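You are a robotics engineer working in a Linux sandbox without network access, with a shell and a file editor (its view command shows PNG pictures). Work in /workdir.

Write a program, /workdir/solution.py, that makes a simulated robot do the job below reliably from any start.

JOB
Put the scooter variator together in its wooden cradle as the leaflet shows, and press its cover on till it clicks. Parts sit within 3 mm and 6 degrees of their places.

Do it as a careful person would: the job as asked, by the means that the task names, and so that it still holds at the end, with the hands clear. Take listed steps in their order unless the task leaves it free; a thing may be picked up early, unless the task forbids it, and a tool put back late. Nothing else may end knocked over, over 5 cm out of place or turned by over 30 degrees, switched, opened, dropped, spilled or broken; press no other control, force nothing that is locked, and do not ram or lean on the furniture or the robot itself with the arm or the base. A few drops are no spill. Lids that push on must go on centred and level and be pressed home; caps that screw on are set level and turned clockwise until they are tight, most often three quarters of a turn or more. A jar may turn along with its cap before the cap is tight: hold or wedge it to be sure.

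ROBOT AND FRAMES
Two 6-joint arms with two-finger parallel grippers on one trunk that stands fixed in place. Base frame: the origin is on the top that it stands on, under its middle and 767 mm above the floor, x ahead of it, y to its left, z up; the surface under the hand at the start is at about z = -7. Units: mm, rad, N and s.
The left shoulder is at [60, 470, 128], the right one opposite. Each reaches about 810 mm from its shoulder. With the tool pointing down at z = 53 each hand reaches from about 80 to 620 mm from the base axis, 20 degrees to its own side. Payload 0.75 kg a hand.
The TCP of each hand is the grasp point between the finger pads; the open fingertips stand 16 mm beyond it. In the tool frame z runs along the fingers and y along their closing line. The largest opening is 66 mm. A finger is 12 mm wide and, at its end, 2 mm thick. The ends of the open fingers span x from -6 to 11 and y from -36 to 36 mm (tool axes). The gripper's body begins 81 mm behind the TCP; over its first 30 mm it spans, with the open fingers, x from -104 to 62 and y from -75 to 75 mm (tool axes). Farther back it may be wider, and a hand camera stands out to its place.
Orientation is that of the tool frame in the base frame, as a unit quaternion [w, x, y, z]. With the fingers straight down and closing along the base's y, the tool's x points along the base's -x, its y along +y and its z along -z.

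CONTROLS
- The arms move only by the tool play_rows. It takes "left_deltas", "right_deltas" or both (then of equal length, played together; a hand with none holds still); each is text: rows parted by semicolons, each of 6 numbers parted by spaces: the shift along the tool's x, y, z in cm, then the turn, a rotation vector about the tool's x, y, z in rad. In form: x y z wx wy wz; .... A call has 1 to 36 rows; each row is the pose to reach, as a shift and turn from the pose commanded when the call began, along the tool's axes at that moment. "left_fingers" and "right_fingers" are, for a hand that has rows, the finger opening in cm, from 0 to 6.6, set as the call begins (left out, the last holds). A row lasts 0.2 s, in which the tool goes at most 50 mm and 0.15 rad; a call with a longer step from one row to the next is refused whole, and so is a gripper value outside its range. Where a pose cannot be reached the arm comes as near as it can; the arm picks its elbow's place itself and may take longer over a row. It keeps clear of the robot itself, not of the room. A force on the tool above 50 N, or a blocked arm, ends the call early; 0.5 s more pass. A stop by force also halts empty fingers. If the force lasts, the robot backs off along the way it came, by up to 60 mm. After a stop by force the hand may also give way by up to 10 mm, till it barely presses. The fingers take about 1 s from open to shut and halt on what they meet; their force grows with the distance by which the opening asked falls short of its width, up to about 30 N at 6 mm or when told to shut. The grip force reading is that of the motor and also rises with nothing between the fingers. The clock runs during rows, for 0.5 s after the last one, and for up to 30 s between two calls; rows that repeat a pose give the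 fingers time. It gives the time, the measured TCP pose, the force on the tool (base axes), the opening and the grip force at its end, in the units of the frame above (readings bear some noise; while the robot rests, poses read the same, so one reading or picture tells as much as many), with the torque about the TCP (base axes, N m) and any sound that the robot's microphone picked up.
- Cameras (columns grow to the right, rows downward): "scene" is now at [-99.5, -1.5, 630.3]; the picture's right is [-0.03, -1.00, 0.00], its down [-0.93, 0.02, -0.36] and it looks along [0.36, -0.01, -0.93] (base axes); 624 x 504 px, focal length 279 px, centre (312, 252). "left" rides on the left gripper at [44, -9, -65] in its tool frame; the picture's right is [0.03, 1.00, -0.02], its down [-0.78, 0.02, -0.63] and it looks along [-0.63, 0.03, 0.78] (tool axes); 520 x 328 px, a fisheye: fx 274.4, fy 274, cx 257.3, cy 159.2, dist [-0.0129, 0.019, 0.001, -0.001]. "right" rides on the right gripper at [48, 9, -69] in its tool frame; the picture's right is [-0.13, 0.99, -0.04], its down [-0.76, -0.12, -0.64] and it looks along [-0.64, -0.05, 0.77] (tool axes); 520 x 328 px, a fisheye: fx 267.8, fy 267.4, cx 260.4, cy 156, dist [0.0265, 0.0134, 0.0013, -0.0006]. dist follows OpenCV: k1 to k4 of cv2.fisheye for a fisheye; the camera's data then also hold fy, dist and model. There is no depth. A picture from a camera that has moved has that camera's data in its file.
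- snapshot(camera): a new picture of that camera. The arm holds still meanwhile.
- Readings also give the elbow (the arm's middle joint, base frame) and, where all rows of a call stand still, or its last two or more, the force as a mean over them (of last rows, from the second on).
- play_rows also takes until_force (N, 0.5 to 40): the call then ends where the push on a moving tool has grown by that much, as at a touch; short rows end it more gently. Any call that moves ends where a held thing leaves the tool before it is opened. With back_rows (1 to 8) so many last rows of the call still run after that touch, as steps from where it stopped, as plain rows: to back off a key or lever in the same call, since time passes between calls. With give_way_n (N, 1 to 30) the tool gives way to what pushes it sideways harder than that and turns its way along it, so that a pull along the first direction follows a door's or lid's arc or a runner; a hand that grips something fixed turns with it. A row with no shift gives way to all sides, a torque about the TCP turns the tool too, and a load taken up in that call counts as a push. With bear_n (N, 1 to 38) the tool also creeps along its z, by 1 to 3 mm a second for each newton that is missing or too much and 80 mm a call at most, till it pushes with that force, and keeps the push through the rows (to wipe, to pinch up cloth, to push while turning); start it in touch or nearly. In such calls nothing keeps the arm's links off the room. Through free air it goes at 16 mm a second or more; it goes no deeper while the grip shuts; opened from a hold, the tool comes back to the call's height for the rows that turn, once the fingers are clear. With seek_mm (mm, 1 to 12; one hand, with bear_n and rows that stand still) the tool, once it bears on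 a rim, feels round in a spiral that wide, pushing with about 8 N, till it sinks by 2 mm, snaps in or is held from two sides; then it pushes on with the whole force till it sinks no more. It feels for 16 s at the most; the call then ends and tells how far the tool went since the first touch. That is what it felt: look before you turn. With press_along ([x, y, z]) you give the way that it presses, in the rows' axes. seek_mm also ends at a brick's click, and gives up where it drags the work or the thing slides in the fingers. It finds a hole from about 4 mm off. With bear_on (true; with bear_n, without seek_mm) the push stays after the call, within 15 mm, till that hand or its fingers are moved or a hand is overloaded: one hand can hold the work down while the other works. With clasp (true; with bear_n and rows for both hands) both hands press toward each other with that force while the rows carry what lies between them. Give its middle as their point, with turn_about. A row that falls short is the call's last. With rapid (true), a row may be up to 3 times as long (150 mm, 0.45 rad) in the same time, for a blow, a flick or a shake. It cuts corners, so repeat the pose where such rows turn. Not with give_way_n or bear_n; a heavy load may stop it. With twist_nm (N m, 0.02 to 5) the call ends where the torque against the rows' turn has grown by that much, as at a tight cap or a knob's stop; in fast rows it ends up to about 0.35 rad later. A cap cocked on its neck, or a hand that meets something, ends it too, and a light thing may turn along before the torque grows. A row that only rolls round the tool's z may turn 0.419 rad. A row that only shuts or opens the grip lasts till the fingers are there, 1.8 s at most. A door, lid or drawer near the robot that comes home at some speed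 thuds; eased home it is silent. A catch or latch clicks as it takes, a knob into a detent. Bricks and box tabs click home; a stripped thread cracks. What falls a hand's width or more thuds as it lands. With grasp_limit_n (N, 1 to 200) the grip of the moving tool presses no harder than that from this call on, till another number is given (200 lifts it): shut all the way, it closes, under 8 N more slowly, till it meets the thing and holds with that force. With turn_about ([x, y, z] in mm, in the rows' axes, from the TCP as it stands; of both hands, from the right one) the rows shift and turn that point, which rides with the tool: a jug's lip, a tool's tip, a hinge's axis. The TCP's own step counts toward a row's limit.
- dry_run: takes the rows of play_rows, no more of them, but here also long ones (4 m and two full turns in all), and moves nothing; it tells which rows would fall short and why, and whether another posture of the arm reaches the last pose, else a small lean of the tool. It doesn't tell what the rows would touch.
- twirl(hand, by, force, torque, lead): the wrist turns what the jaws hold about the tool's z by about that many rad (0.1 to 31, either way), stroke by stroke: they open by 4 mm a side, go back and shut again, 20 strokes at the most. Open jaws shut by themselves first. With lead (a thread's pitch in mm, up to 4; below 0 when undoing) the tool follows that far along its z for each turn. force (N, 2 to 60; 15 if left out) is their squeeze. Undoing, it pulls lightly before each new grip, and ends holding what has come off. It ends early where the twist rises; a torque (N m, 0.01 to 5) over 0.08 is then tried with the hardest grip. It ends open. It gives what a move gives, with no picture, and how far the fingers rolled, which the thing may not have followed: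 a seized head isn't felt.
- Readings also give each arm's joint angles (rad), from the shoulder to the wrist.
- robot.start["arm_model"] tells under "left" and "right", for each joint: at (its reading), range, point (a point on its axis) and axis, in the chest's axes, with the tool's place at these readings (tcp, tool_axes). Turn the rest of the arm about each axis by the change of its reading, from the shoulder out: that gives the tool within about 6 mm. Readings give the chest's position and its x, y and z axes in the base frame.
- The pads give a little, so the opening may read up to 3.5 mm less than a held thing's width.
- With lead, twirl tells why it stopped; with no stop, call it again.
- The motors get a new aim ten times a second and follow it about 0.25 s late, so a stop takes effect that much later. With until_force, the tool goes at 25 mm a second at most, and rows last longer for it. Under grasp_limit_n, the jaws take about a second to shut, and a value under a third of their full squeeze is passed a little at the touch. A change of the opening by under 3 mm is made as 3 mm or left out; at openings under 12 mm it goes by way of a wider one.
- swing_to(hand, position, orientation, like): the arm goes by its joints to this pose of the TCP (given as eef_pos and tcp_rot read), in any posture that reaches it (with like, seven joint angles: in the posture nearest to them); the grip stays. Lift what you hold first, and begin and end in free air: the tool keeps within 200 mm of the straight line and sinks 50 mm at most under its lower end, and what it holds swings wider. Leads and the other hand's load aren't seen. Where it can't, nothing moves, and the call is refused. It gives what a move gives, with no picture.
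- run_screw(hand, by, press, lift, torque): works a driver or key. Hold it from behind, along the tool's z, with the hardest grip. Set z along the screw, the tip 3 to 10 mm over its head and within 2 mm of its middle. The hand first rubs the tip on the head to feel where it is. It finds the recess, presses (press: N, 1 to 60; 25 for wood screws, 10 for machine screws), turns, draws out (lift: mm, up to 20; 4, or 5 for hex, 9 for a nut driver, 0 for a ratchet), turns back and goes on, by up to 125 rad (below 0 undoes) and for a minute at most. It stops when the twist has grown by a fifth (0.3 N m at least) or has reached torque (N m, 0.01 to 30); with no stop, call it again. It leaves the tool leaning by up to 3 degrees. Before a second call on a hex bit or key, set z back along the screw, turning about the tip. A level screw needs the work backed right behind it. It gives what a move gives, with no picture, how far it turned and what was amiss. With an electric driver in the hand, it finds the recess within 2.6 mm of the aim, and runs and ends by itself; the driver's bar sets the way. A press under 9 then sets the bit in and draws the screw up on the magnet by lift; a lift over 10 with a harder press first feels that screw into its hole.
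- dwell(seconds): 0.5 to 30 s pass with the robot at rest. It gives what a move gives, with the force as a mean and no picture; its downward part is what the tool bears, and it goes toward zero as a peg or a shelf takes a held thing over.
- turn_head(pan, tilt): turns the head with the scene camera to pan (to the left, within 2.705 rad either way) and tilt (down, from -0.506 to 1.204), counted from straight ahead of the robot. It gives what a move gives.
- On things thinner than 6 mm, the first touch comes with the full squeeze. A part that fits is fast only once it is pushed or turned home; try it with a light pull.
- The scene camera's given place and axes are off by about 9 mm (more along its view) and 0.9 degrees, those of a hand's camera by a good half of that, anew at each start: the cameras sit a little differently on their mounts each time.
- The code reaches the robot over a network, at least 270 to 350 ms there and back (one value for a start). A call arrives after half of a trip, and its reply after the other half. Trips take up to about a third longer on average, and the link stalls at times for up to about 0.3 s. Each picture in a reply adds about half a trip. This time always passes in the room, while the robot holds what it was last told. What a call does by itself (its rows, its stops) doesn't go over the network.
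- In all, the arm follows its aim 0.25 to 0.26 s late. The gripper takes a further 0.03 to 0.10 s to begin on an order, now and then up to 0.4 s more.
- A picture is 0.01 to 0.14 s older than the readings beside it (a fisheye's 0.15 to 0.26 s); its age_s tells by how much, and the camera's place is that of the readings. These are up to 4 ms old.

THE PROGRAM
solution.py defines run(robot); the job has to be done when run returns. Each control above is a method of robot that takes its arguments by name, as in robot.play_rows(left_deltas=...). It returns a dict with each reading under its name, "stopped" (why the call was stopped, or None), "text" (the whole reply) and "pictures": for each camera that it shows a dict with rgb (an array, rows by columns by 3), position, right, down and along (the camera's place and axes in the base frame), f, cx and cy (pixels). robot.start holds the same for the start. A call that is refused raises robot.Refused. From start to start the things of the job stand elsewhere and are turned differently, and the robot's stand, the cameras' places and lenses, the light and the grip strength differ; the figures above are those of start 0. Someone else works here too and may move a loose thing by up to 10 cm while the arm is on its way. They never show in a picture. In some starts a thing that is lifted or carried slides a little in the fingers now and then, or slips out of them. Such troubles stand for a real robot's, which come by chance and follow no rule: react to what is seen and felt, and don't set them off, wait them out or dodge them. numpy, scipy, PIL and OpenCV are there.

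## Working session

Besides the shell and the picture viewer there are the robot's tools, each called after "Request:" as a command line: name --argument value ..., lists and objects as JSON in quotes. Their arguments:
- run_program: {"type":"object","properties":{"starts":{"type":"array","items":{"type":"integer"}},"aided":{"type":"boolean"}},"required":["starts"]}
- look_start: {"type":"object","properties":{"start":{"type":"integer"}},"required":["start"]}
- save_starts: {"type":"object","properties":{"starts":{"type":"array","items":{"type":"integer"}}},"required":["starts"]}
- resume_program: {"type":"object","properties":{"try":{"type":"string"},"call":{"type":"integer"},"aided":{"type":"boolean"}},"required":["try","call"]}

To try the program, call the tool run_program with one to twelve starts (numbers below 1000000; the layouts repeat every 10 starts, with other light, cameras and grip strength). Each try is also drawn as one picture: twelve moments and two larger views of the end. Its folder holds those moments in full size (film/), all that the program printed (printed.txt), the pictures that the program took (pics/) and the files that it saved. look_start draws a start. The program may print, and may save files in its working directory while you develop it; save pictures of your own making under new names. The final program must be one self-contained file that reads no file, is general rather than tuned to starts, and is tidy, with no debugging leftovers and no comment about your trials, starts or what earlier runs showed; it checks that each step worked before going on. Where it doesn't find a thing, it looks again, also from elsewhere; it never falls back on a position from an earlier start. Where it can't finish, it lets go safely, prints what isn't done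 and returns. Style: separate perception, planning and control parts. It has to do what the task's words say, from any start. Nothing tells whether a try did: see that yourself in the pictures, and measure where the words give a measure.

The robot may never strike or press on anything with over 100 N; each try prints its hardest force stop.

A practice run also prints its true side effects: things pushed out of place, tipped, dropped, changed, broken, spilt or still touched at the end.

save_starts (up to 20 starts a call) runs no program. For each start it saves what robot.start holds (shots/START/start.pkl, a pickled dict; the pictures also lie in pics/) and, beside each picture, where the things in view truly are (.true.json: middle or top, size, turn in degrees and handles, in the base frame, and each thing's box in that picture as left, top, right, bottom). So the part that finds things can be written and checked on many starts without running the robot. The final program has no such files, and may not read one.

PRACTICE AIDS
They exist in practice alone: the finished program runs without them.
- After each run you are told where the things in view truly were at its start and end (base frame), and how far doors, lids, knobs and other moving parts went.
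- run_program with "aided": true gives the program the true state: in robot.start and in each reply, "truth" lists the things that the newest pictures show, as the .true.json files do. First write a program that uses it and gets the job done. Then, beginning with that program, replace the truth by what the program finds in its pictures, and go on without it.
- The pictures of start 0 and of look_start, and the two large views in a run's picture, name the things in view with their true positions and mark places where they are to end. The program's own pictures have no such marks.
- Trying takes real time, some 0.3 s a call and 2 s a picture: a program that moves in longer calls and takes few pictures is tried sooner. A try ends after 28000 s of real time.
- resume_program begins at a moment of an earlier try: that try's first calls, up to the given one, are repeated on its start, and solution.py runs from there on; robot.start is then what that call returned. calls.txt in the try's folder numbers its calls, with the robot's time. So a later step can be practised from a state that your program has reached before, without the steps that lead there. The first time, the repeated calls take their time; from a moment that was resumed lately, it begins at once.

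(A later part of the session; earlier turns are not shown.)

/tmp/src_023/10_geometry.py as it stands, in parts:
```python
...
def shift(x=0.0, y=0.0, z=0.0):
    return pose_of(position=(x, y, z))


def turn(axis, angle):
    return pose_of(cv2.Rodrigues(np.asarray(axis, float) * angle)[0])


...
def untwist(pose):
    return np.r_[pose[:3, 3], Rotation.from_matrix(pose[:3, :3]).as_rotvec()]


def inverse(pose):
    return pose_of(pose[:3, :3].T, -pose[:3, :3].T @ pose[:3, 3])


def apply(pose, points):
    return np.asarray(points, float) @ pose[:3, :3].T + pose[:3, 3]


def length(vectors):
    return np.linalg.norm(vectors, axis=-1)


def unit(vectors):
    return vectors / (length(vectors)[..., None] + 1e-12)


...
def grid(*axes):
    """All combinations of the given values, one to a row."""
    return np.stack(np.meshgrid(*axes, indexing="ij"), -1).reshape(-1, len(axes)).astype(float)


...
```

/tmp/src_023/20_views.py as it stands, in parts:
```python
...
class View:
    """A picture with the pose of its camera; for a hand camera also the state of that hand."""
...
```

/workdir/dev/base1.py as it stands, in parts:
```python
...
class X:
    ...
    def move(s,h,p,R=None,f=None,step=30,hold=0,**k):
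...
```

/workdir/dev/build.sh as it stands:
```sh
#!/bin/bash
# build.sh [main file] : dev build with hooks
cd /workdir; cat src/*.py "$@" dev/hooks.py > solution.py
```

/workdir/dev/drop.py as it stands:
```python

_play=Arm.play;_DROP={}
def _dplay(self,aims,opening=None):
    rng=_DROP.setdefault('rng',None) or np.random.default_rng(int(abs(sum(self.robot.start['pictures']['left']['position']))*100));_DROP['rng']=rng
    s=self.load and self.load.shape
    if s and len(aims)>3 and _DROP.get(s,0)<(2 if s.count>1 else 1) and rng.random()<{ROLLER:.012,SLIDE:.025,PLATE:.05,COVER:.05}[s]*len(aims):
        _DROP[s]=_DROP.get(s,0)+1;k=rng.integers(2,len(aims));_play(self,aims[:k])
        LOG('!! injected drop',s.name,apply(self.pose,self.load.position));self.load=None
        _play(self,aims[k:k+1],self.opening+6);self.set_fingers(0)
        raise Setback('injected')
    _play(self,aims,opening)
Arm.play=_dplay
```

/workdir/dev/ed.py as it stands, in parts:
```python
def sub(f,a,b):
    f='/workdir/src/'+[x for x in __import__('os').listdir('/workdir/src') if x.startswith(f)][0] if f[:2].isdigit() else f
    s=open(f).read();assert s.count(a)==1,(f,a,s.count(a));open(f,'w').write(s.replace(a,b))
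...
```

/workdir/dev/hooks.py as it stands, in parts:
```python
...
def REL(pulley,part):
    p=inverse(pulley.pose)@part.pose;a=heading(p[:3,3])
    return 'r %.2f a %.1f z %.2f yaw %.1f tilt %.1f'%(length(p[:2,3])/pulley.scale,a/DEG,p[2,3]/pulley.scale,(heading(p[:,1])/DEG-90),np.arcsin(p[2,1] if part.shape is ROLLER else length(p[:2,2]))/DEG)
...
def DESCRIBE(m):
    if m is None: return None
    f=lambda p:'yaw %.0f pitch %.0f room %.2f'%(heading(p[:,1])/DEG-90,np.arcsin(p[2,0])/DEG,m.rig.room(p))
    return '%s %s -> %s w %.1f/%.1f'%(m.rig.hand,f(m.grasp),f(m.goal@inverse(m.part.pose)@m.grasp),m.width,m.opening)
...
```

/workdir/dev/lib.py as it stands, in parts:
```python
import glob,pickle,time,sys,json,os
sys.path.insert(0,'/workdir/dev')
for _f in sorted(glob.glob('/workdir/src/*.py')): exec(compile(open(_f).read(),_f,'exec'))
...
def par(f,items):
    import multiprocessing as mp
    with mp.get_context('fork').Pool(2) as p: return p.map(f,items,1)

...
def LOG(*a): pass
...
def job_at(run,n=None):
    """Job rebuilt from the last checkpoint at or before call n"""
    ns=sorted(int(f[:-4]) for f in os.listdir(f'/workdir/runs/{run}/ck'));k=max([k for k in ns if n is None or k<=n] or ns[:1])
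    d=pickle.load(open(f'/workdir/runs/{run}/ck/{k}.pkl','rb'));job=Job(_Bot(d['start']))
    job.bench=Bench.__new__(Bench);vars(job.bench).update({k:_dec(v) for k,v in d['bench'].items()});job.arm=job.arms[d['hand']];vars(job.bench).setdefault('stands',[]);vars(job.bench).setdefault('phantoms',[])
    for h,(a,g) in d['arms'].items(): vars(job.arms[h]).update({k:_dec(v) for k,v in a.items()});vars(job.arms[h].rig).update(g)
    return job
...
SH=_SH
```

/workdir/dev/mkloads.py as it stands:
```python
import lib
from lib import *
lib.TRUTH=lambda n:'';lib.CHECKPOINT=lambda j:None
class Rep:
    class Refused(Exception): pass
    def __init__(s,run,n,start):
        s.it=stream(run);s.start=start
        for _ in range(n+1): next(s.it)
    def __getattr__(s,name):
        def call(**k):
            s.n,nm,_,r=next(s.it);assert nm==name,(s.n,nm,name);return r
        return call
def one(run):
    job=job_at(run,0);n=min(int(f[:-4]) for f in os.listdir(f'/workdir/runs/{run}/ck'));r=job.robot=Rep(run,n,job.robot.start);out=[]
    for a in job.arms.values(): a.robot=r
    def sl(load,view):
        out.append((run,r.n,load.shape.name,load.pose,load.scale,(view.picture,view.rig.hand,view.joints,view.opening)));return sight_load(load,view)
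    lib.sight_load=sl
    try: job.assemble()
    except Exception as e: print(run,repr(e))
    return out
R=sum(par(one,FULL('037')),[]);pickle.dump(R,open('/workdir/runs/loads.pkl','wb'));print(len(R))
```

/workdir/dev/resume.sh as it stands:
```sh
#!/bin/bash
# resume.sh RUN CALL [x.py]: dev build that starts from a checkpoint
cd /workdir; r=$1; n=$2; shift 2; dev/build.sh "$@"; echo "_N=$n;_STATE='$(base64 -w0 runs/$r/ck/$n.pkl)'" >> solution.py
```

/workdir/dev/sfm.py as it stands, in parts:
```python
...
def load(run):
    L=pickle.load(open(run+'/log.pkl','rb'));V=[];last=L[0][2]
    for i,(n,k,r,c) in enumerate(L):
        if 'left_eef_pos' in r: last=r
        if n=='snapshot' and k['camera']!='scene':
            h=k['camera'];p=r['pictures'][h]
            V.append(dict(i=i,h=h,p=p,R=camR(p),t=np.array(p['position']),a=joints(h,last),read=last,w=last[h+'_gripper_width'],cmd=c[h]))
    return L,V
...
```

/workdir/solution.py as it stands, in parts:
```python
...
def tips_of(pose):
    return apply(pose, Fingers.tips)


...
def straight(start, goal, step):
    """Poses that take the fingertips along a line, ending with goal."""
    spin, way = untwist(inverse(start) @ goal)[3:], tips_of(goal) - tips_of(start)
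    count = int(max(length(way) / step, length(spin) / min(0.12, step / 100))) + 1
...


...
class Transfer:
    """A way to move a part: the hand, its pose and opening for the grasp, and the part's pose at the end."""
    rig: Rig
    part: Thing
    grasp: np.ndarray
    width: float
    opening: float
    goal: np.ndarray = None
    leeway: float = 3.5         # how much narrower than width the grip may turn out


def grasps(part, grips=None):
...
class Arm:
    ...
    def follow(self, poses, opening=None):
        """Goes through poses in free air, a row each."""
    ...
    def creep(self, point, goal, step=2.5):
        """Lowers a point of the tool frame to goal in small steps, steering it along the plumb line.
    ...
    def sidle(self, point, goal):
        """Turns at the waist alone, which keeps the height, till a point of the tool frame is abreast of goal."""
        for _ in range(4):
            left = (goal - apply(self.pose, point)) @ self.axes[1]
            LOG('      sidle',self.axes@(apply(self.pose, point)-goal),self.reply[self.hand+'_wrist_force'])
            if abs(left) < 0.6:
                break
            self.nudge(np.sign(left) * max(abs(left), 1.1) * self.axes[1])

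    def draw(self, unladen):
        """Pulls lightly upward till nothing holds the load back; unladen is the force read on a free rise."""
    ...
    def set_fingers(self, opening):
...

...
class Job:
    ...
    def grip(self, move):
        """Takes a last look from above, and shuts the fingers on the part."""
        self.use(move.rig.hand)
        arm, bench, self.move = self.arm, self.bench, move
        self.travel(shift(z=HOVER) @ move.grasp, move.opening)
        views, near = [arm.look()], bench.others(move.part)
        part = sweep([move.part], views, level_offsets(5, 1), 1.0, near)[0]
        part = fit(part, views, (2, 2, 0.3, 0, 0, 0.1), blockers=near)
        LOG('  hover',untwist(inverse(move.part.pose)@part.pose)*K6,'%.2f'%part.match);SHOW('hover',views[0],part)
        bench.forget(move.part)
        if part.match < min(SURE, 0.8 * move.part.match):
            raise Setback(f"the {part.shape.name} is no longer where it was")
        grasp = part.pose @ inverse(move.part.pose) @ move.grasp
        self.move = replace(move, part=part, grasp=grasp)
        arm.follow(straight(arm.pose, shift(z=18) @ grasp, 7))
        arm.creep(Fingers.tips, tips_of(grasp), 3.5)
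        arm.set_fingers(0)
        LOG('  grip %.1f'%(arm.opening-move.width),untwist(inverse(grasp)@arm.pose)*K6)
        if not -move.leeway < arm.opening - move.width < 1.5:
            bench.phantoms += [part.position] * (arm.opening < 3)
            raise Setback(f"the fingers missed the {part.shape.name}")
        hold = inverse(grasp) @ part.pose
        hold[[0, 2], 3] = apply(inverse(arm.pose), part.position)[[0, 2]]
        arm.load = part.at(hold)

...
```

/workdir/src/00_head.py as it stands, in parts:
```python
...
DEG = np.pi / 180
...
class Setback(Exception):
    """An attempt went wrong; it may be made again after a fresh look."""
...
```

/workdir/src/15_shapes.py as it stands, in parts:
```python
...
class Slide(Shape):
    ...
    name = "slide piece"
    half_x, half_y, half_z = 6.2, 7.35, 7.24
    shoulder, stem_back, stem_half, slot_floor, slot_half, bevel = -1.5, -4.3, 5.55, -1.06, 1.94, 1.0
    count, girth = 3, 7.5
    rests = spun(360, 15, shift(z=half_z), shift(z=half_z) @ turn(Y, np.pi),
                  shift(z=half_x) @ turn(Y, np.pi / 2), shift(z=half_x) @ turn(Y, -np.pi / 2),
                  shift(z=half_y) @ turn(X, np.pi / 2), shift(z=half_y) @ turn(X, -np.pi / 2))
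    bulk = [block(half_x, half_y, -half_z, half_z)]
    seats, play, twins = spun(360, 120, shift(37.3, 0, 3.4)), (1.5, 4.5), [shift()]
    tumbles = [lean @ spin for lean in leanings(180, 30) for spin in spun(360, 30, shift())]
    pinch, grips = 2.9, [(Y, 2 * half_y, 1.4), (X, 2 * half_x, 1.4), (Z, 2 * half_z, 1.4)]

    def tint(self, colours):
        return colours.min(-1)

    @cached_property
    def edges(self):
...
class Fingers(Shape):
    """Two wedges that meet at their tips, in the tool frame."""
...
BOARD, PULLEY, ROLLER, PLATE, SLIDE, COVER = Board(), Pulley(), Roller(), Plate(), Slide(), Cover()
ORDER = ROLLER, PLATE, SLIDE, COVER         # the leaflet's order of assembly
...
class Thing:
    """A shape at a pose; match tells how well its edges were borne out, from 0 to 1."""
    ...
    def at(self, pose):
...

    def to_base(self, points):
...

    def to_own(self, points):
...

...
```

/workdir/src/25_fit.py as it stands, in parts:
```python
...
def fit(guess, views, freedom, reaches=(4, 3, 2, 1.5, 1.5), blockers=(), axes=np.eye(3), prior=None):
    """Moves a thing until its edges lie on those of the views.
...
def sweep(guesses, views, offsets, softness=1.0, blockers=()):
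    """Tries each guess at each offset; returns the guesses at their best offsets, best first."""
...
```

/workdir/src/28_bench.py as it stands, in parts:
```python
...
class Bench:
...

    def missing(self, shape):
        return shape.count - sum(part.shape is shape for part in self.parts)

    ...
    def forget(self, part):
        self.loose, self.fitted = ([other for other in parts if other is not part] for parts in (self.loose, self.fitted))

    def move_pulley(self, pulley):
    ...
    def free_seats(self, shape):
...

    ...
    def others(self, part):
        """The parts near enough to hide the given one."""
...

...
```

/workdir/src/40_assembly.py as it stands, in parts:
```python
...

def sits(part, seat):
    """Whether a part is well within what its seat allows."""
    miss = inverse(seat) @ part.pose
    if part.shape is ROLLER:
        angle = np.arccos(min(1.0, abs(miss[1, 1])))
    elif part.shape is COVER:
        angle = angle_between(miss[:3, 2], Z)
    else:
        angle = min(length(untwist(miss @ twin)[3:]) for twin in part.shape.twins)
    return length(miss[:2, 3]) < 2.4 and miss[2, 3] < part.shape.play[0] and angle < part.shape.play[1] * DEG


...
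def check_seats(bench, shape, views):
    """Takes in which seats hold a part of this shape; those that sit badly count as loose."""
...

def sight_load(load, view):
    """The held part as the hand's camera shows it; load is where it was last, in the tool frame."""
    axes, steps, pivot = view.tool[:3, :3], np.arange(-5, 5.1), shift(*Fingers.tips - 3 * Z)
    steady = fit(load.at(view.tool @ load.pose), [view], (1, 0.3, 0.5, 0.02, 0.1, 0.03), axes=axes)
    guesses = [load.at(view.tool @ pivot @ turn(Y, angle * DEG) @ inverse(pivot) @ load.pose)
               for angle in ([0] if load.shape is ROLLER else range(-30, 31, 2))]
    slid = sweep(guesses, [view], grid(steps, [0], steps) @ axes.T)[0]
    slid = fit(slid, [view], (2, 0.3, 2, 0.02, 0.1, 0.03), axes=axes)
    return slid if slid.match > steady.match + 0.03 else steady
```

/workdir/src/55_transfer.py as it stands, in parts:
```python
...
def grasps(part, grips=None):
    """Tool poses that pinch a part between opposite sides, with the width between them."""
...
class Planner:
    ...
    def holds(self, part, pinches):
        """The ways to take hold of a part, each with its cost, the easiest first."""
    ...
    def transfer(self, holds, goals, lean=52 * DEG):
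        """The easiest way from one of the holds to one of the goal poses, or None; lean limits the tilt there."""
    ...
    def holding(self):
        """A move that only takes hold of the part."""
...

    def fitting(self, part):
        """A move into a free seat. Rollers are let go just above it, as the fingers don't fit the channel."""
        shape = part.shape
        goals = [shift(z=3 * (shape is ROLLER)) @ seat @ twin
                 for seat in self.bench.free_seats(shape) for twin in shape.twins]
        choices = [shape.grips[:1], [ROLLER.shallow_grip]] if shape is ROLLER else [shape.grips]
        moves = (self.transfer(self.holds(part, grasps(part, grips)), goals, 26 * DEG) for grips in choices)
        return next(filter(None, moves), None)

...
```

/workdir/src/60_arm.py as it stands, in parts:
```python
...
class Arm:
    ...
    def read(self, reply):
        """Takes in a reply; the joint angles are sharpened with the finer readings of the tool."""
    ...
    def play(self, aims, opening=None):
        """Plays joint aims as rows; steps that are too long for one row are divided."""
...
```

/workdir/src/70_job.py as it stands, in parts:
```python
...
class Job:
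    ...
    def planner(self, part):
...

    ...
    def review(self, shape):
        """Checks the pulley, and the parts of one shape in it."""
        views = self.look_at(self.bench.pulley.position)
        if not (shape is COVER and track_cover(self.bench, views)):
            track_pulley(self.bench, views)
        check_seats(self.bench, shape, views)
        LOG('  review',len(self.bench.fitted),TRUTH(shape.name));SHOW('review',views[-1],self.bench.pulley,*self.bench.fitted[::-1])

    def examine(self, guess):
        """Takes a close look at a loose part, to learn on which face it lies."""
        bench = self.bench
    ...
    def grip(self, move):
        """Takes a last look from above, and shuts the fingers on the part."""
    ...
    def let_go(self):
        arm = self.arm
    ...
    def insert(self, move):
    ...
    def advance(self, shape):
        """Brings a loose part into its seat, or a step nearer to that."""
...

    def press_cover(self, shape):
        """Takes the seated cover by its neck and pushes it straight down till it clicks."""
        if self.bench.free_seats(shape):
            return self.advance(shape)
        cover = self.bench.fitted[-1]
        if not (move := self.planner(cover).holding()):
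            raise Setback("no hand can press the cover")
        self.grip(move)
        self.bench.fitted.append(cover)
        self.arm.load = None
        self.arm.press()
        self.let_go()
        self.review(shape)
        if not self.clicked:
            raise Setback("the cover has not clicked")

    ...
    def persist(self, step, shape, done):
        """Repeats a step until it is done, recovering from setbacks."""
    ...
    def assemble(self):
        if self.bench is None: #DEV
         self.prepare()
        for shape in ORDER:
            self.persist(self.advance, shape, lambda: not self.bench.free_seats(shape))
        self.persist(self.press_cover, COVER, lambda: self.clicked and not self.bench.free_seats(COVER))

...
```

```bash
cd /workdir; cat > /tmp/t6.py <<'E'
from lib import *
A=pickle.load(open('/workdir/runs/loads.pkl','rb'));I={(e['run'],e['held']):e for e in pickle.load(open('/workdir/runs/inserts.pkl','rb'))}
D={}
for run,n,name,pose,scale,p in A:
    e=I.get((run,n))
    if not e: continue
    job=job_at(run,n);view=View(p[0],job.arms[p[1]].rig,p[2],p[3]);load=Thing(SH[name],view.tool@pose,scale)
    c=load.to_base((0,0,{COVER:14.35,PLATE:5.75}.get(load.shape,0)));T=np.array([t['centre'] for t in e['theld'] if name in t['name']]);P=[t['centre'] for t in e['theld'] if 'pulley' in t['name']]
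    if not len(T): print(run,n,name,'not in truth');continue
    D.setdefault(run,[]).append((n,name,T[length(T-c).argmin()]-c,view.tool[:3,:3]))
for run,L in D.items():
    m=np.median([x[2] for x in L],0)
    for n,name,d,R in L:
        if length(d-m)>1.3: print(run,n,name,(d-m)@R,'gravity in tool',-R[2])
    print(run,len(L),np.std([x[2] for x in L],0))
E
time dev/py /tmp/t6.py
```

```text
037_start100 147 roller [-0.6  -0.2   1.56] gravity in tool [-0.14 -0.01  0.99]
037_start100 288 ramp plate [ 0.65 -0.63 -1.19] gravity in tool [0.14 0.   0.99]
037_start100 328 slide piece [-0.09 -0.    1.34] gravity in tool [0.01 0.   1.  ]
037_start100 12 [0.35 0.55 0.82]
037_start91 11 [0.43 0.59 0.36]
037_start92 11 [0.31 0.47 0.51]
037_start93 396 slide piece [ 0.18  0.31 -1.28] gravity in tool [-0. -0.  1.]
037_start93 12 [0.31 0.35 0.52]
037_start94 11 [0.41 0.41 0.34]
037_start95 297 ramp plate [ 0.65 -0.53  1.62] gravity in tool [ 0.28 -0.    0.96]
037_start95 11 [0.33 0.51 0.71]
037_start96 114 roller [-0.19 -1.29 -0.29] gravity in tool [ 0.21 -0.01  0.98]
037_start96 148 roller [-0.4  -1.22  0.68] gravity in tool [ 0.21 -0.    0.98]
037_start96 283 ramp plate [ 0.72 -1.18 -0.59] gravity in tool [-0.15  0.    0.99]
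037_start96 436 cover [-2.06  0.05  3.72] gravity in tool [ 0.27 -0.01  0.96]
037_start96 11 [0.52 0.93 1.  ]
037_start97 195 roller [-1.   -0.06  2.45] gravity in tool [ 0.21 -0.    0.98]
037_start97 238 roller [-0.1  -0.06  1.43] gravity in tool [0.21 0.   0.98]
037_start97 284 roller [-0.7  -0.04  3.58] gravity in tool [-0.14  0.    0.99]
037_start97 20 [0.44 0.39 0.97]
037_start98 456 cover [ 1.04 -0.8   1.48] gravity in tool [0.27 0.   0.96]
037_start98 11 [0.39 0.44 0.61]
037_start99 11 [0.29 0.39 0.39]
real	0m1.162s
user	0m0.665s
sys	0m0.416s
```

```bash
cd /workdir && cat dev/ed.py && cp -r src runs/src_037 && cat > /tmp/e1.py <<'E'
import sys;sys.path.insert(0,'/workdir/dev')
from ed import *
s=open('/workdir/src/40_assembly.py').read()
i=s.index('def sight_load')
s=s[:i]+'''def sight_load(load, view):
    """The held part as the hand's camera shows it; load is where it was last, in the tool frame.

    One view hardly tells distance, so the part is taken to have slid along the fingers,
    unless another pose between them fits clearly better.
    """
    axes, steps, pivot = view.tool[:3, :3], np.arange(-5, 5.1), shift(*Fingers.tips - 3 * Z)
    sunk = sweep([load.at(view.tool @ load.pose)], [view], np.outer(np.arange(0, 6.1, 0.5), axes[:, 2]))[0]
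    sunk = fit(sunk, [view], (0.2, 0.3, 1, 0.02, 0.02, 0.03), axes=axes)
    guesses = [load.at(view.tool @ pivot @ turn(Y, angle * DEG) @ inverse(pivot) @ load.pose)
               for angle in ([0] if load.shape is ROLLER else range(-30, 31, 2))]
    swung = sweep(guesses, [view], grid(steps, [0], steps) @ axes.T)[0]
    swung = fit(swung, [view], (2, 0.3, 2, 0.02, 0.1, 0.03), axes=axes)
    return swung if swung.evidence > sunk.evidence + 20 else sunk


'''
open('/workdir/src/40_assembly.py','w').write(s)
sub('40','''def sits(part, seat):''','''def track_plate(bench, views):
    """Takes in how the seated plate has moved within its play."""
    plate = bench.seated(PLATE)
    plate.pose = fit(plate, views, (1, 1, 0.1, 0.002, 0.002, 0.04), blockers=bench.others(plate)).pose


def sits(part, seat):''')
sub('15','shift(37.3, 0, 3.4)','shift(37.6, 0, 3.4)')
sub('28','''        self.loose, self.fitted = ([other for other in parts if other is not part] for parts in (self.loose, self.fitted))
''','''        self.loose = [other for other in self.loose if other is not part]
''')
sub('28','''    def missing(self, shape):''','''    def seated(self, shape):
        return next(part for part in self.fitted if part.shape is shape)

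    def missing(self, shape):''')
sub('55','''    def fitting(self, part):''','''    def centring(self):
        """A move whose fingers, as they shut, push the part to the middle of the pulley."""
        part, way = self.part, self.part.to_own(self.bench.pulley.position) * (1, 1, 0)
        grips = [grip for grip in part.shape.grips if abs(grip[0] @ unit(way)) > 0.95]
        return self.transfer(self.holds(part, grasps(part.at(part.pose @ shift(*way)), grips)), [part.pose])

    def fitting(self, part):''')
sub('70','''        check_seats(self.bench, shape, views)
''','''        check_seats(self.bench, shape, views)
        if shape is SLIDE:
            track_plate(self.bench, views)
            LOG('    plate',REL(self.bench.pulley,self.bench.seated(PLATE)))
''')
sub('70','''    def press_cover(self, shape):
        """Takes the seated cover by its neck and pushes it straight down till it clicks."""
        if self.bench.free_seats(shape):
            return self.advance(shape)
        cover = self.bench.fitted[-1]
        if not (move := self.planner(cover).holding()):
            raise Setback("no hand can press the cover")
        self.grip(move)
        self.bench.fitted.append(cover)
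''','''    def advance_slide(self, shape):
        """Centres the plate first, since a slide that catches on the edge of its notch would tip it."""
        plate = self.bench.seated(PLATE)
        for _ in range(3):
            off_centre = length(self.bench.pulley.to_own(plate.position)[:2]) > 0.6
            if off_centre and (move := self.planner(plate).centring()):
                LOG('centre',DESCRIBE(move))
                self.grip(move)
                self.let_go()
                self.review(shape)
        if self.bench.free_seats(shape):
            self.advance(shape)

    def press_cover(self, shape):
        """Takes the seated cover by its neck and pushes it straight down till it clicks."""
        if self.bench.free_seats(shape):
            return self.advance(shape)
        if not (move := self.planner(self.bench.seated(shape)).holding()):
            raise Setback("no hand can press the cover")
        self.grip(move)
''')
sub('70','''            self.persist(self.advance, shape, lambda: not self.bench.free_seats(shape))''','''            step = self.advance_slide if shape is SLIDE else self.advance
            self.persist(step, shape, lambda: not self.bench.free_seats(shape))''')
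E
python /tmp/e1.py; cat > /tmp/t5.py <<'E'
from lib import *
A=pickle.load(open('/workdir/runs/loads.pkl','rb'))
def one(e):
    run,n,name,pose,scale,p=e;job=job_at(run,n);view=View(p[0],job.arms[p[1]].rig,p[2],p[3]);load=Thing(SH[name],pose,scale)
    axes= view.tool[:3, :3];h=sight_load(load,view)
    d=np.r_[((h.position-apply(view.tool,load.position))@axes),untwist(inverse(view.tool)@h.pose@inverse(load.pose))[4]/DEG,h.match,h.evidence/100]
    return '%s %4d %s %s'%(run[9:],n,name[:5],d),name,d
O=par(one,A)
for l,name,d in O:
    if abs(d[:3]).max()>.7 or d[4]<.55: print(l)
for s in ORDER: x=np.array([d for l,n,d in O if n==s.name]);print(s.name,x.mean(0),x.std(0))
E
dev/py /tmp/t5.py
```

```text
def sub(f,a,b):
    f='/workdir/src/'+[x for x in __import__('os').listdir('/workdir/src') if x.startswith(f)][0] if f[:2].isdigit() else f
    s=open(f).read();assert s.count(a)==1,(f,a,s.count(a));open(f,'w').write(s.replace(a,b))
def between(f,a,b,new):
    """replace from the start of a up to the start of b (None = end)"""
    f='/workdir/src/'+[x for x in __import__('os').listdir('/workdir/src') if x.startswith(f)][0] if f[:2].isdigit() else f
    s=open(f).read();assert s.count(a)==1,(f,a,s.count(a));i=s.index(a);j=s.index(b,i+1) if b else len(s);open(f,'w').write(s[:i]+new+s[j:])
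100  113 rolle [-0.04  0.09  1.18  0.    0.91  0.58]
100  182 rolle [-0.03 -0.09  0.9   0.    0.89  0.54]
100  328 slide [-0.01  0.08  1.91  0.76  0.6   0.79]
91   79 rolle [-0.01 -0.15 -1.1  -0.    0.92  0.54]
91  246 rolle [ 0.05 -0.29  0.79 -0.    0.9   0.56]
92   80 rolle [-0.06 -0.02  1.06  0.    0.9   0.6 ]
93  396 slide [ 0.01 -0.09  0.11  1.8   0.44  0.45]
93  430 slide [-0.01 -0.01 -0.15  1.56  0.46  0.48]
94  115 rolle [-0.05  0.02  1.12  0.    0.91  0.63]
94  182 rolle [-0.06 -0.08  0.71  0.    0.89  0.6 ]
95  147 rolle [-0.06 -0.04  1.02  0.    0.88  0.62]
95  376 slide [-0.    0.08  1.03  0.33  0.55  0.75]
96  362 slide [-0.02 -0.02  1.03 -0.29  0.64  0.99]
96  400 slide [-0.06  0.02  1.05  1.46  0.73  1.26]
96  436 cover [-1.9  -0.26  3.99  0.45  0.84  2.78]
97  112 rolle [-0.04  0.15  0.9   0.    0.9   0.59]
97  284 rolle [ 0.03  0.12  1.79 -0.    0.91  0.61]
97  541 slide [-0.08 -0.06  0.83  1.04  0.72  1.28]
97  780 slide [-0.07  0.07  0.7  -0.28  0.54  0.62]
97 1037 cover [ 0.09  0.18 -0.72  0.43  0.8   2.01]
98  376 slide [-0.04  0.03  0.04  0.19  0.54  0.74]
98  415 slide [0.01 0.13 1.25 2.15 0.71 1.14]
98  456 cover [0.33 0.21 0.78 0.03 0.8  1.73]
99  375 slide [-0.05  0.02 -0.08  0.67  0.51  0.53]
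roller [-0.01 -0.02  0.13  0.    0.89  0.6 ] [0.07 0.14 0.52 0.   0.04 0.07]
ramp plate [-0.05 -0.    0.13  0.19  0.64  2.86] [0.12 0.05 0.23 0.28 0.05 0.4 ]
slide piece [-0.04  0.    0.3   0.77  0.69  1.06] [0.04 0.08 0.48 0.69 0.1  0.25]
cover [-0.12 -0.02  0.48  0.09  0.83  2.31] [0.58 0.13 1.12 0.29 0.02 0.45]
```

```bash
cd /workdir; cat > dev/x8.py <<'E'

def _asm(self):
    self.persist(self.advance_slide, SLIDE, lambda: not self.bench.free_seats(SLIDE))
Job.assemble=_asm
E
dev/resume.sh 037_start97 346 dev/x8.py
```

```text
(no output)
```

Request:
resume_program --try "037_start97" --call 346 --aided true

```text
start 97: the program ran to its end; ended at 1048 s after 191 calls; force stops 0; side effects: none; picture: runs/038_start97/film.png
truly, at the start (base frame, mm): yellow roller middle [203.0, 176.0, 13.0], turned 96.0 degrees; yellow roller middle [347.0, 271.0, 13.0], turned 113.0 degrees; yellow roller middle [209.0, 127.0, 13.0], turned -175.0 degrees; yellow roller middle [158.0, 254.0, 13.0], turned 146.0 degrees; yellow roller middle [261.0, 183.0, 13.0], turned 98.0 degrees; yellow roller middle [267.0, 134.0, 13.0], turned 4.0 degrees; ramp plate middle [252.0, -115.0, 20.0], turned -98.0 degrees; slide piece middle [363.0, 322.0, 0.0], turned -46.0 degrees; slide piece middle [233.0, 239.0, 12.0], turned 162.0 degrees; slide piece middle [197.0, 223.0, 12.0], turned -173.0 degrees; variator cover middle [355.0, -181.0, 19.0], turned -77.0 degrees; variator pulley middle [281.0, 19.0, 26.0], turned -83.0 degrees; variator leaflet middle [508.0, 39.0, 125.0], turned -82.0 degrees; blue parts board middle [281.0, 19.0, 6.0], turned -83.0 degrees; rag middle [306.0, -417.0, 11.0], its own corners [[300.0, -406.0, 3.0], [334.0, -428.0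, -6.0], [463.0, -383.0, -6.0], [233.0, -344.0, -1.0]], 45% lying open; cylinder head middle [691.0, 205.0, 44.0], turned -112.0 degrees
truly, at the end (base frame, mm): ramp plate middle [279.0, 22.0, 42.0], turned 156.0 degrees; slide piece middle [302.0, -8.0, 39.0], turned -54.0 degrees; slide piece middle [242.0, 18.0, 39.0], turned -174.0 degrees; slide piece middle [295.0, 57.0, 40.0], turned 66.0 degrees; variator cover middle [353.0, -178.0, 19.0], turned -77.0 degrees; rag middle [306.0, -417.0, 11.0], its own corners [[300.0, -406.0, 3.0], [334.0, -428.0, -6.0], [463.0, -383.0, -6.0], [233.0, -344.0, -1.0]], 45% lying open
The variator is together, and its cover has clicked.
```

```bash
cd /workdir && grep -v -e CHECKPOINT runs/038_start97/log.txt | awk '/creep/{b[n++]=$0;next} /down left| grip /{for(i=(n>3?n-3:0);i<n;i++)print b[i]} {n=0;print}' | grep -v -e seen -e review | cut -c1-150
```

```text
[346 0] centre left yaw -22 pitch 0 room 0.65 -> yaw -22 pitch 0 room 0.65 w 26.6/35.6
[349 738]   hover [-0.02 -0.03  0.76  0.   -0.    0.05] 0.79
[353 743]       creep [-0.   -0.24  5.89] sink 3.8 [0.8, 0.0, 2.2]
[354 744]       creep [ 0.49 -0.31  2.72] sink 3.3 [1.0, -0.9, 3.3]
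[355 745]       creep [-0.36 -0.51 -0.79] sink 2.7 [0.1, 0.0, 3.2]
[356 746]   grip -0.5 [ 0.94 -0.23  1.27 -0.01  0.26  0.04]
[364 760]   track [-0.25 -0.45  0.56  0.01  0.09  0.  ] 0.74
[364 760]     plate r 0.23 a -151.6 z 0.06 yaw 0.6 tilt 0.2
[370 774]   examined [118.29 283.93  -2.92] [-0.01 -0.02  1.  ] 0.72
[370 774] insert slide piece [118.29 283.93  -2.92] left yaw -47 pitch -16 room 0.36 -> yaw -53 pitch -17 room 0.71 w 14.9/23.9
[372 778]   hover [-0.32  0.33  0.09 -0.   -0.    0.04] 0.82
[376 784]       creep [ 0.21 -0.05  6.  ] sink 3.8 [1.0, -0.1, 2.8]
[377 784]       creep [-0.53 -0.38  2.21] sink 3.8 [0.9, 0.6, 2.4]
[378 786]       creep [-0.31 -0.88 -0.22] sink 2.1 [0.2, -0.7, 4.2]
[379 787]   grip -1.1 [ 0.67 -1.39  0.81  0.35  0.32  0.02]
[382 792]   held [-0.1   0.12  0.35] [ 0.16 -0.46  0.58] 0.61 pulley [0.01 0.04] -0.20 0.85
[392 803]       creep [-0.64 -0.08  1.52] sink 2.5 [0.4, -1.6, 3.2]
[393 804]       creep [-0.99 -0.01  0.66] sink 1.3 [0.9, 0.0, 2.7]
[394 805]       creep [-0.83 -0.1  -0.28] sink 1.1 [-1.8, 2.4, 2.9]
[394 805]   down left -0.3 r 36.75 a -120.1 z 3.11 yaw -120.3 tilt 0.7
[403 820]   track [-0.05  0.12  0.09 -0.02 -0.07  0.08] 0.79
[403 820]     plate r 0.69 a 104.6 z -0.04 yaw 0.4 tilt 0.4
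[403 820] centre left yaw -82 pitch 0 room 0.64 -> yaw -82 pitch 0 room 0.64 w 26.6/35.6
[405 828]   hover [ 0.99 -0.27  1.    0.    0.    0.36] 0.80
[410 834]       creep [-0.09  0.36  6.09] sink 2.9 [0.4, -1.2, 2.9]
[411 835]       creep [-0.33  0.47  3.13] sink 3.5 [0.1, -1.3, 2.8]
[412 836]       creep [-0.04  0.46  0.49] sink 2.9 [0.0, -1.2, 2.6]
[413 837]   grip -0.5 [ 0.43  0.38  0.41 -0.04 -0.2   0.  ]
[421 852]   track [ 0.02  0.05 -0.03 -0.03 -0.01 -0.05] 0.80
[421 852]     plate r 1.02 a -47.8 z -0.08 yaw -0.1 tilt 0.4
[421 852] centre left yaw -83 pitch 0 room 0.64 -> yaw -83 pitch 0 room 0.64 w 26.6/35.6
[423 860]   hover [ 0.38 -0.1   0.12  0.    0.    0.09] 0.81
[428 866]       creep [-0.34  0.13  4.1 ] sink 3.5 [-0.2, -0.2, 2.3]
[429 866]       creep [-1.18 -0.35  1.14] sink 3.2 [1.3, -0.8, 2.8]
[430 868]       creep [-1.44 -0.42 -1.07] sink 1.1 [-0.9, 1.2, 2.7]
[431 869]   grip -0.5 [ 0.69 -0.58  2.47 -0.   -0.28  0.  ]
[439 883]   track [-0.09  0.08 -0.02 -0.09 -0.1  -0.18] 0.80
[439 883]     plate r 0.73 a 129.9 z -0.08 yaw 0.0 tilt 0.5
[439 883] centre left yaw -68 pitch 0 room 0.64 -> yaw -68 pitch 0 room 0.64 w 26.6/35.6
[441 890]   hover [ 0.49  0.05  0.63 -0.   -0.   -0.01] 0.80
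[447 898]       creep [0.49 0.49 2.28] sink 3.8 [-0.5, 0.0, 3.6]
[448 898]       creep [0.46 0.51 0.52] sink 2.2 [1.1, -1.4, 2.6]
[449 900]       creep [ 0.33  0.35 -0.15] sink 1.1 [0.5, -0.1, 2.9]
[450 901]   grip -0.5 [ 0.32 -0.25  1.44  0.16 -0.23  0.09]
[458 914]   track [-0.04 -0.22  0.22  0.06 -0.01  0.31] 0.78
[458 914]     plate r 0.52 a 100.7 z -0.12 yaw -0.1 tilt 0.7
[464 928]   examined [-57.72 210.73   8.95] [-0.01  0.01  1.  ] 0.76
[464 928] insert slide piece [-57.72 210.73   8.95] left yaw -173 pitch 0 room 0.64 -> yaw 68 pitch -1 room 0.74 w 14.9/23.9
[466 933]   hover [-0.39  0.24  0.06 -0.    0.    0.24] 0.85
[470 938]       creep [-0.54 -0.66  6.39] sink 3.7 [0.2, -0.1, 3.4]
[471 939]       creep [-0.84 -0.76  2.58] sink 4.0 [-0.5, -0.7, 3.4]
[472 940]       creep [ 0.08  0.04 -0.16] sink 2.4 [0.6, -0.7, 2.7]
[473 942]   grip -1.1 [ 0.08  0.01  0.83  0.22 -0.12  0.36]
[476 951]   held [-0.01  0.01 -0.08] [0.02 0.51 0.07] 0.81 pulley [-0.31  0.24] -0.22 0.85
[485 961]       creep [ 0.42 -0.36  3.38] sink 2.5 [0.1, -1.4, 3.1]
[486 962]       creep [ 0.1  -0.5   0.58] sink 2.8 [0.5, -1.2, 3.0]
[487 963]       creep [ 0.35 -0.55  0.36] sink 1.1 [0.0, -0.1, 2.9]
[487 963]   down left 0.4 r 37.06 a 0.4 z 3.72 yaw -0.0 tilt 0.3
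[496 978]   track [ 0.23  0.5  -0.04 -0.03 -0.06 -0.46] 0.82
[496 978]     plate r 0.36 a 140.2 z 0.03 yaw 0.1 tilt 0.7
[502 991]   examined [-21.06 221.97   8.8 ] [ 0.   -0.01  1.  ] 0.75
[502 991] insert slide piece [-21.06 221.97   8.8 ] left yaw -18 pitch 0 room 0.66 -> yaw 7 pitch -0 room 0.69 w 14.9/23.9
[504 999]   hover [ 0.09 -0.34  0.08  0.   -0.01  0.68] 0.78
[508 1004]       creep [-0.66 -0.56  6.79] sink 3.3 [0.9, -0.3, 2.5]
[509 1005]       creep [ 0.5  -0.64  2.81] sink 3.7 [0.4, -0.5, 3.8]
[510 1006]       creep [ 0.52 -0.7   0.28] sink 2.9 [0.4, -0.6, 3.4]
[511 1007]   grip -1.1 [-0.14 -0.79  0.14  0.    0.25  0.37]
[514 1012]   held [-0.   -0.03 -0.75] [1.19 0.12 0.3 ] 0.73 pulley [ 0.04 -0.01] 0.25 0.87
[524 1022]       creep [-0.36 -0.09  1.98] sink 2.5 [0.9, -1.9, 3.0]
[525 1023]       creep [-0.4  -0.13  0.9 ] sink 1.9 [0.8, -0.5, 3.8]
[526 1024]       creep [-0.27 -0.02  0.06] sink 1.1 [0.0, -0.2, 4.7]
[526 1024]   down left 0.1 r 37.66 a 119.9 z 3.50 yaw -239.8 tilt 0.7
[535 1040]   track [ 1.19  0.11 -0.2   0.03 -0.14  0.02] 0.81
[535 1040]     plate r 0.59 a 176.8 z 0.11 yaw 2.0 tilt 0.9
[537 1048] end; cpu 16
```

```bash
cd /workdir && cat > /tmp/e2.py <<'E'
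import sys;sys.path.insert(0,'/workdir/dev')
from ed import *
sub('55','''    leeway: float = 3.5         # how much narrower than width the grip may turn out
''','''    leeway: float = 3.5         # how much narrower than width the grip may turn out
    tolerance: float = 1.5      # how far the hand may be off along its closing line
''')
sub('55','''        return self.transfer(self.holds(part, grasps(part.at(part.pose @ shift(*way)), grips)), [part.pose])
''','''        move = self.transfer(self.holds(part, grasps(part.at(part.pose @ shift(*way)), grips)), [part.pose])
        return move and replace(move, tolerance=0.25)
''')
sub('70','''        arm.follow(straight(arm.pose, shift(z=18) @ grasp, 7))
        arm.creep(Fingers.tips, tips_of(grasp), 3.5)
        arm.set_fingers(0)
''','''        for _ in range(4):
            arm.follow(straight(arm.pose, shift(z=18) @ grasp, 7))
            arm.creep(Fingers.tips, tips_of(grasp), 3.5)
            LOG('    off %.2f'%((tips_of(arm.pose) - tips_of(grasp)) @ grasp[:3, 1]))
            if abs((tips_of(arm.pose) - tips_of(grasp)) @ grasp[:3, 1]) < move.tolerance:
                break
        arm.set_fingers(0)
''')
E
python /tmp/e2.py; dev/build.sh dev/drop.py; python -m py_compile solution.py
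```

```text
(no output)
```

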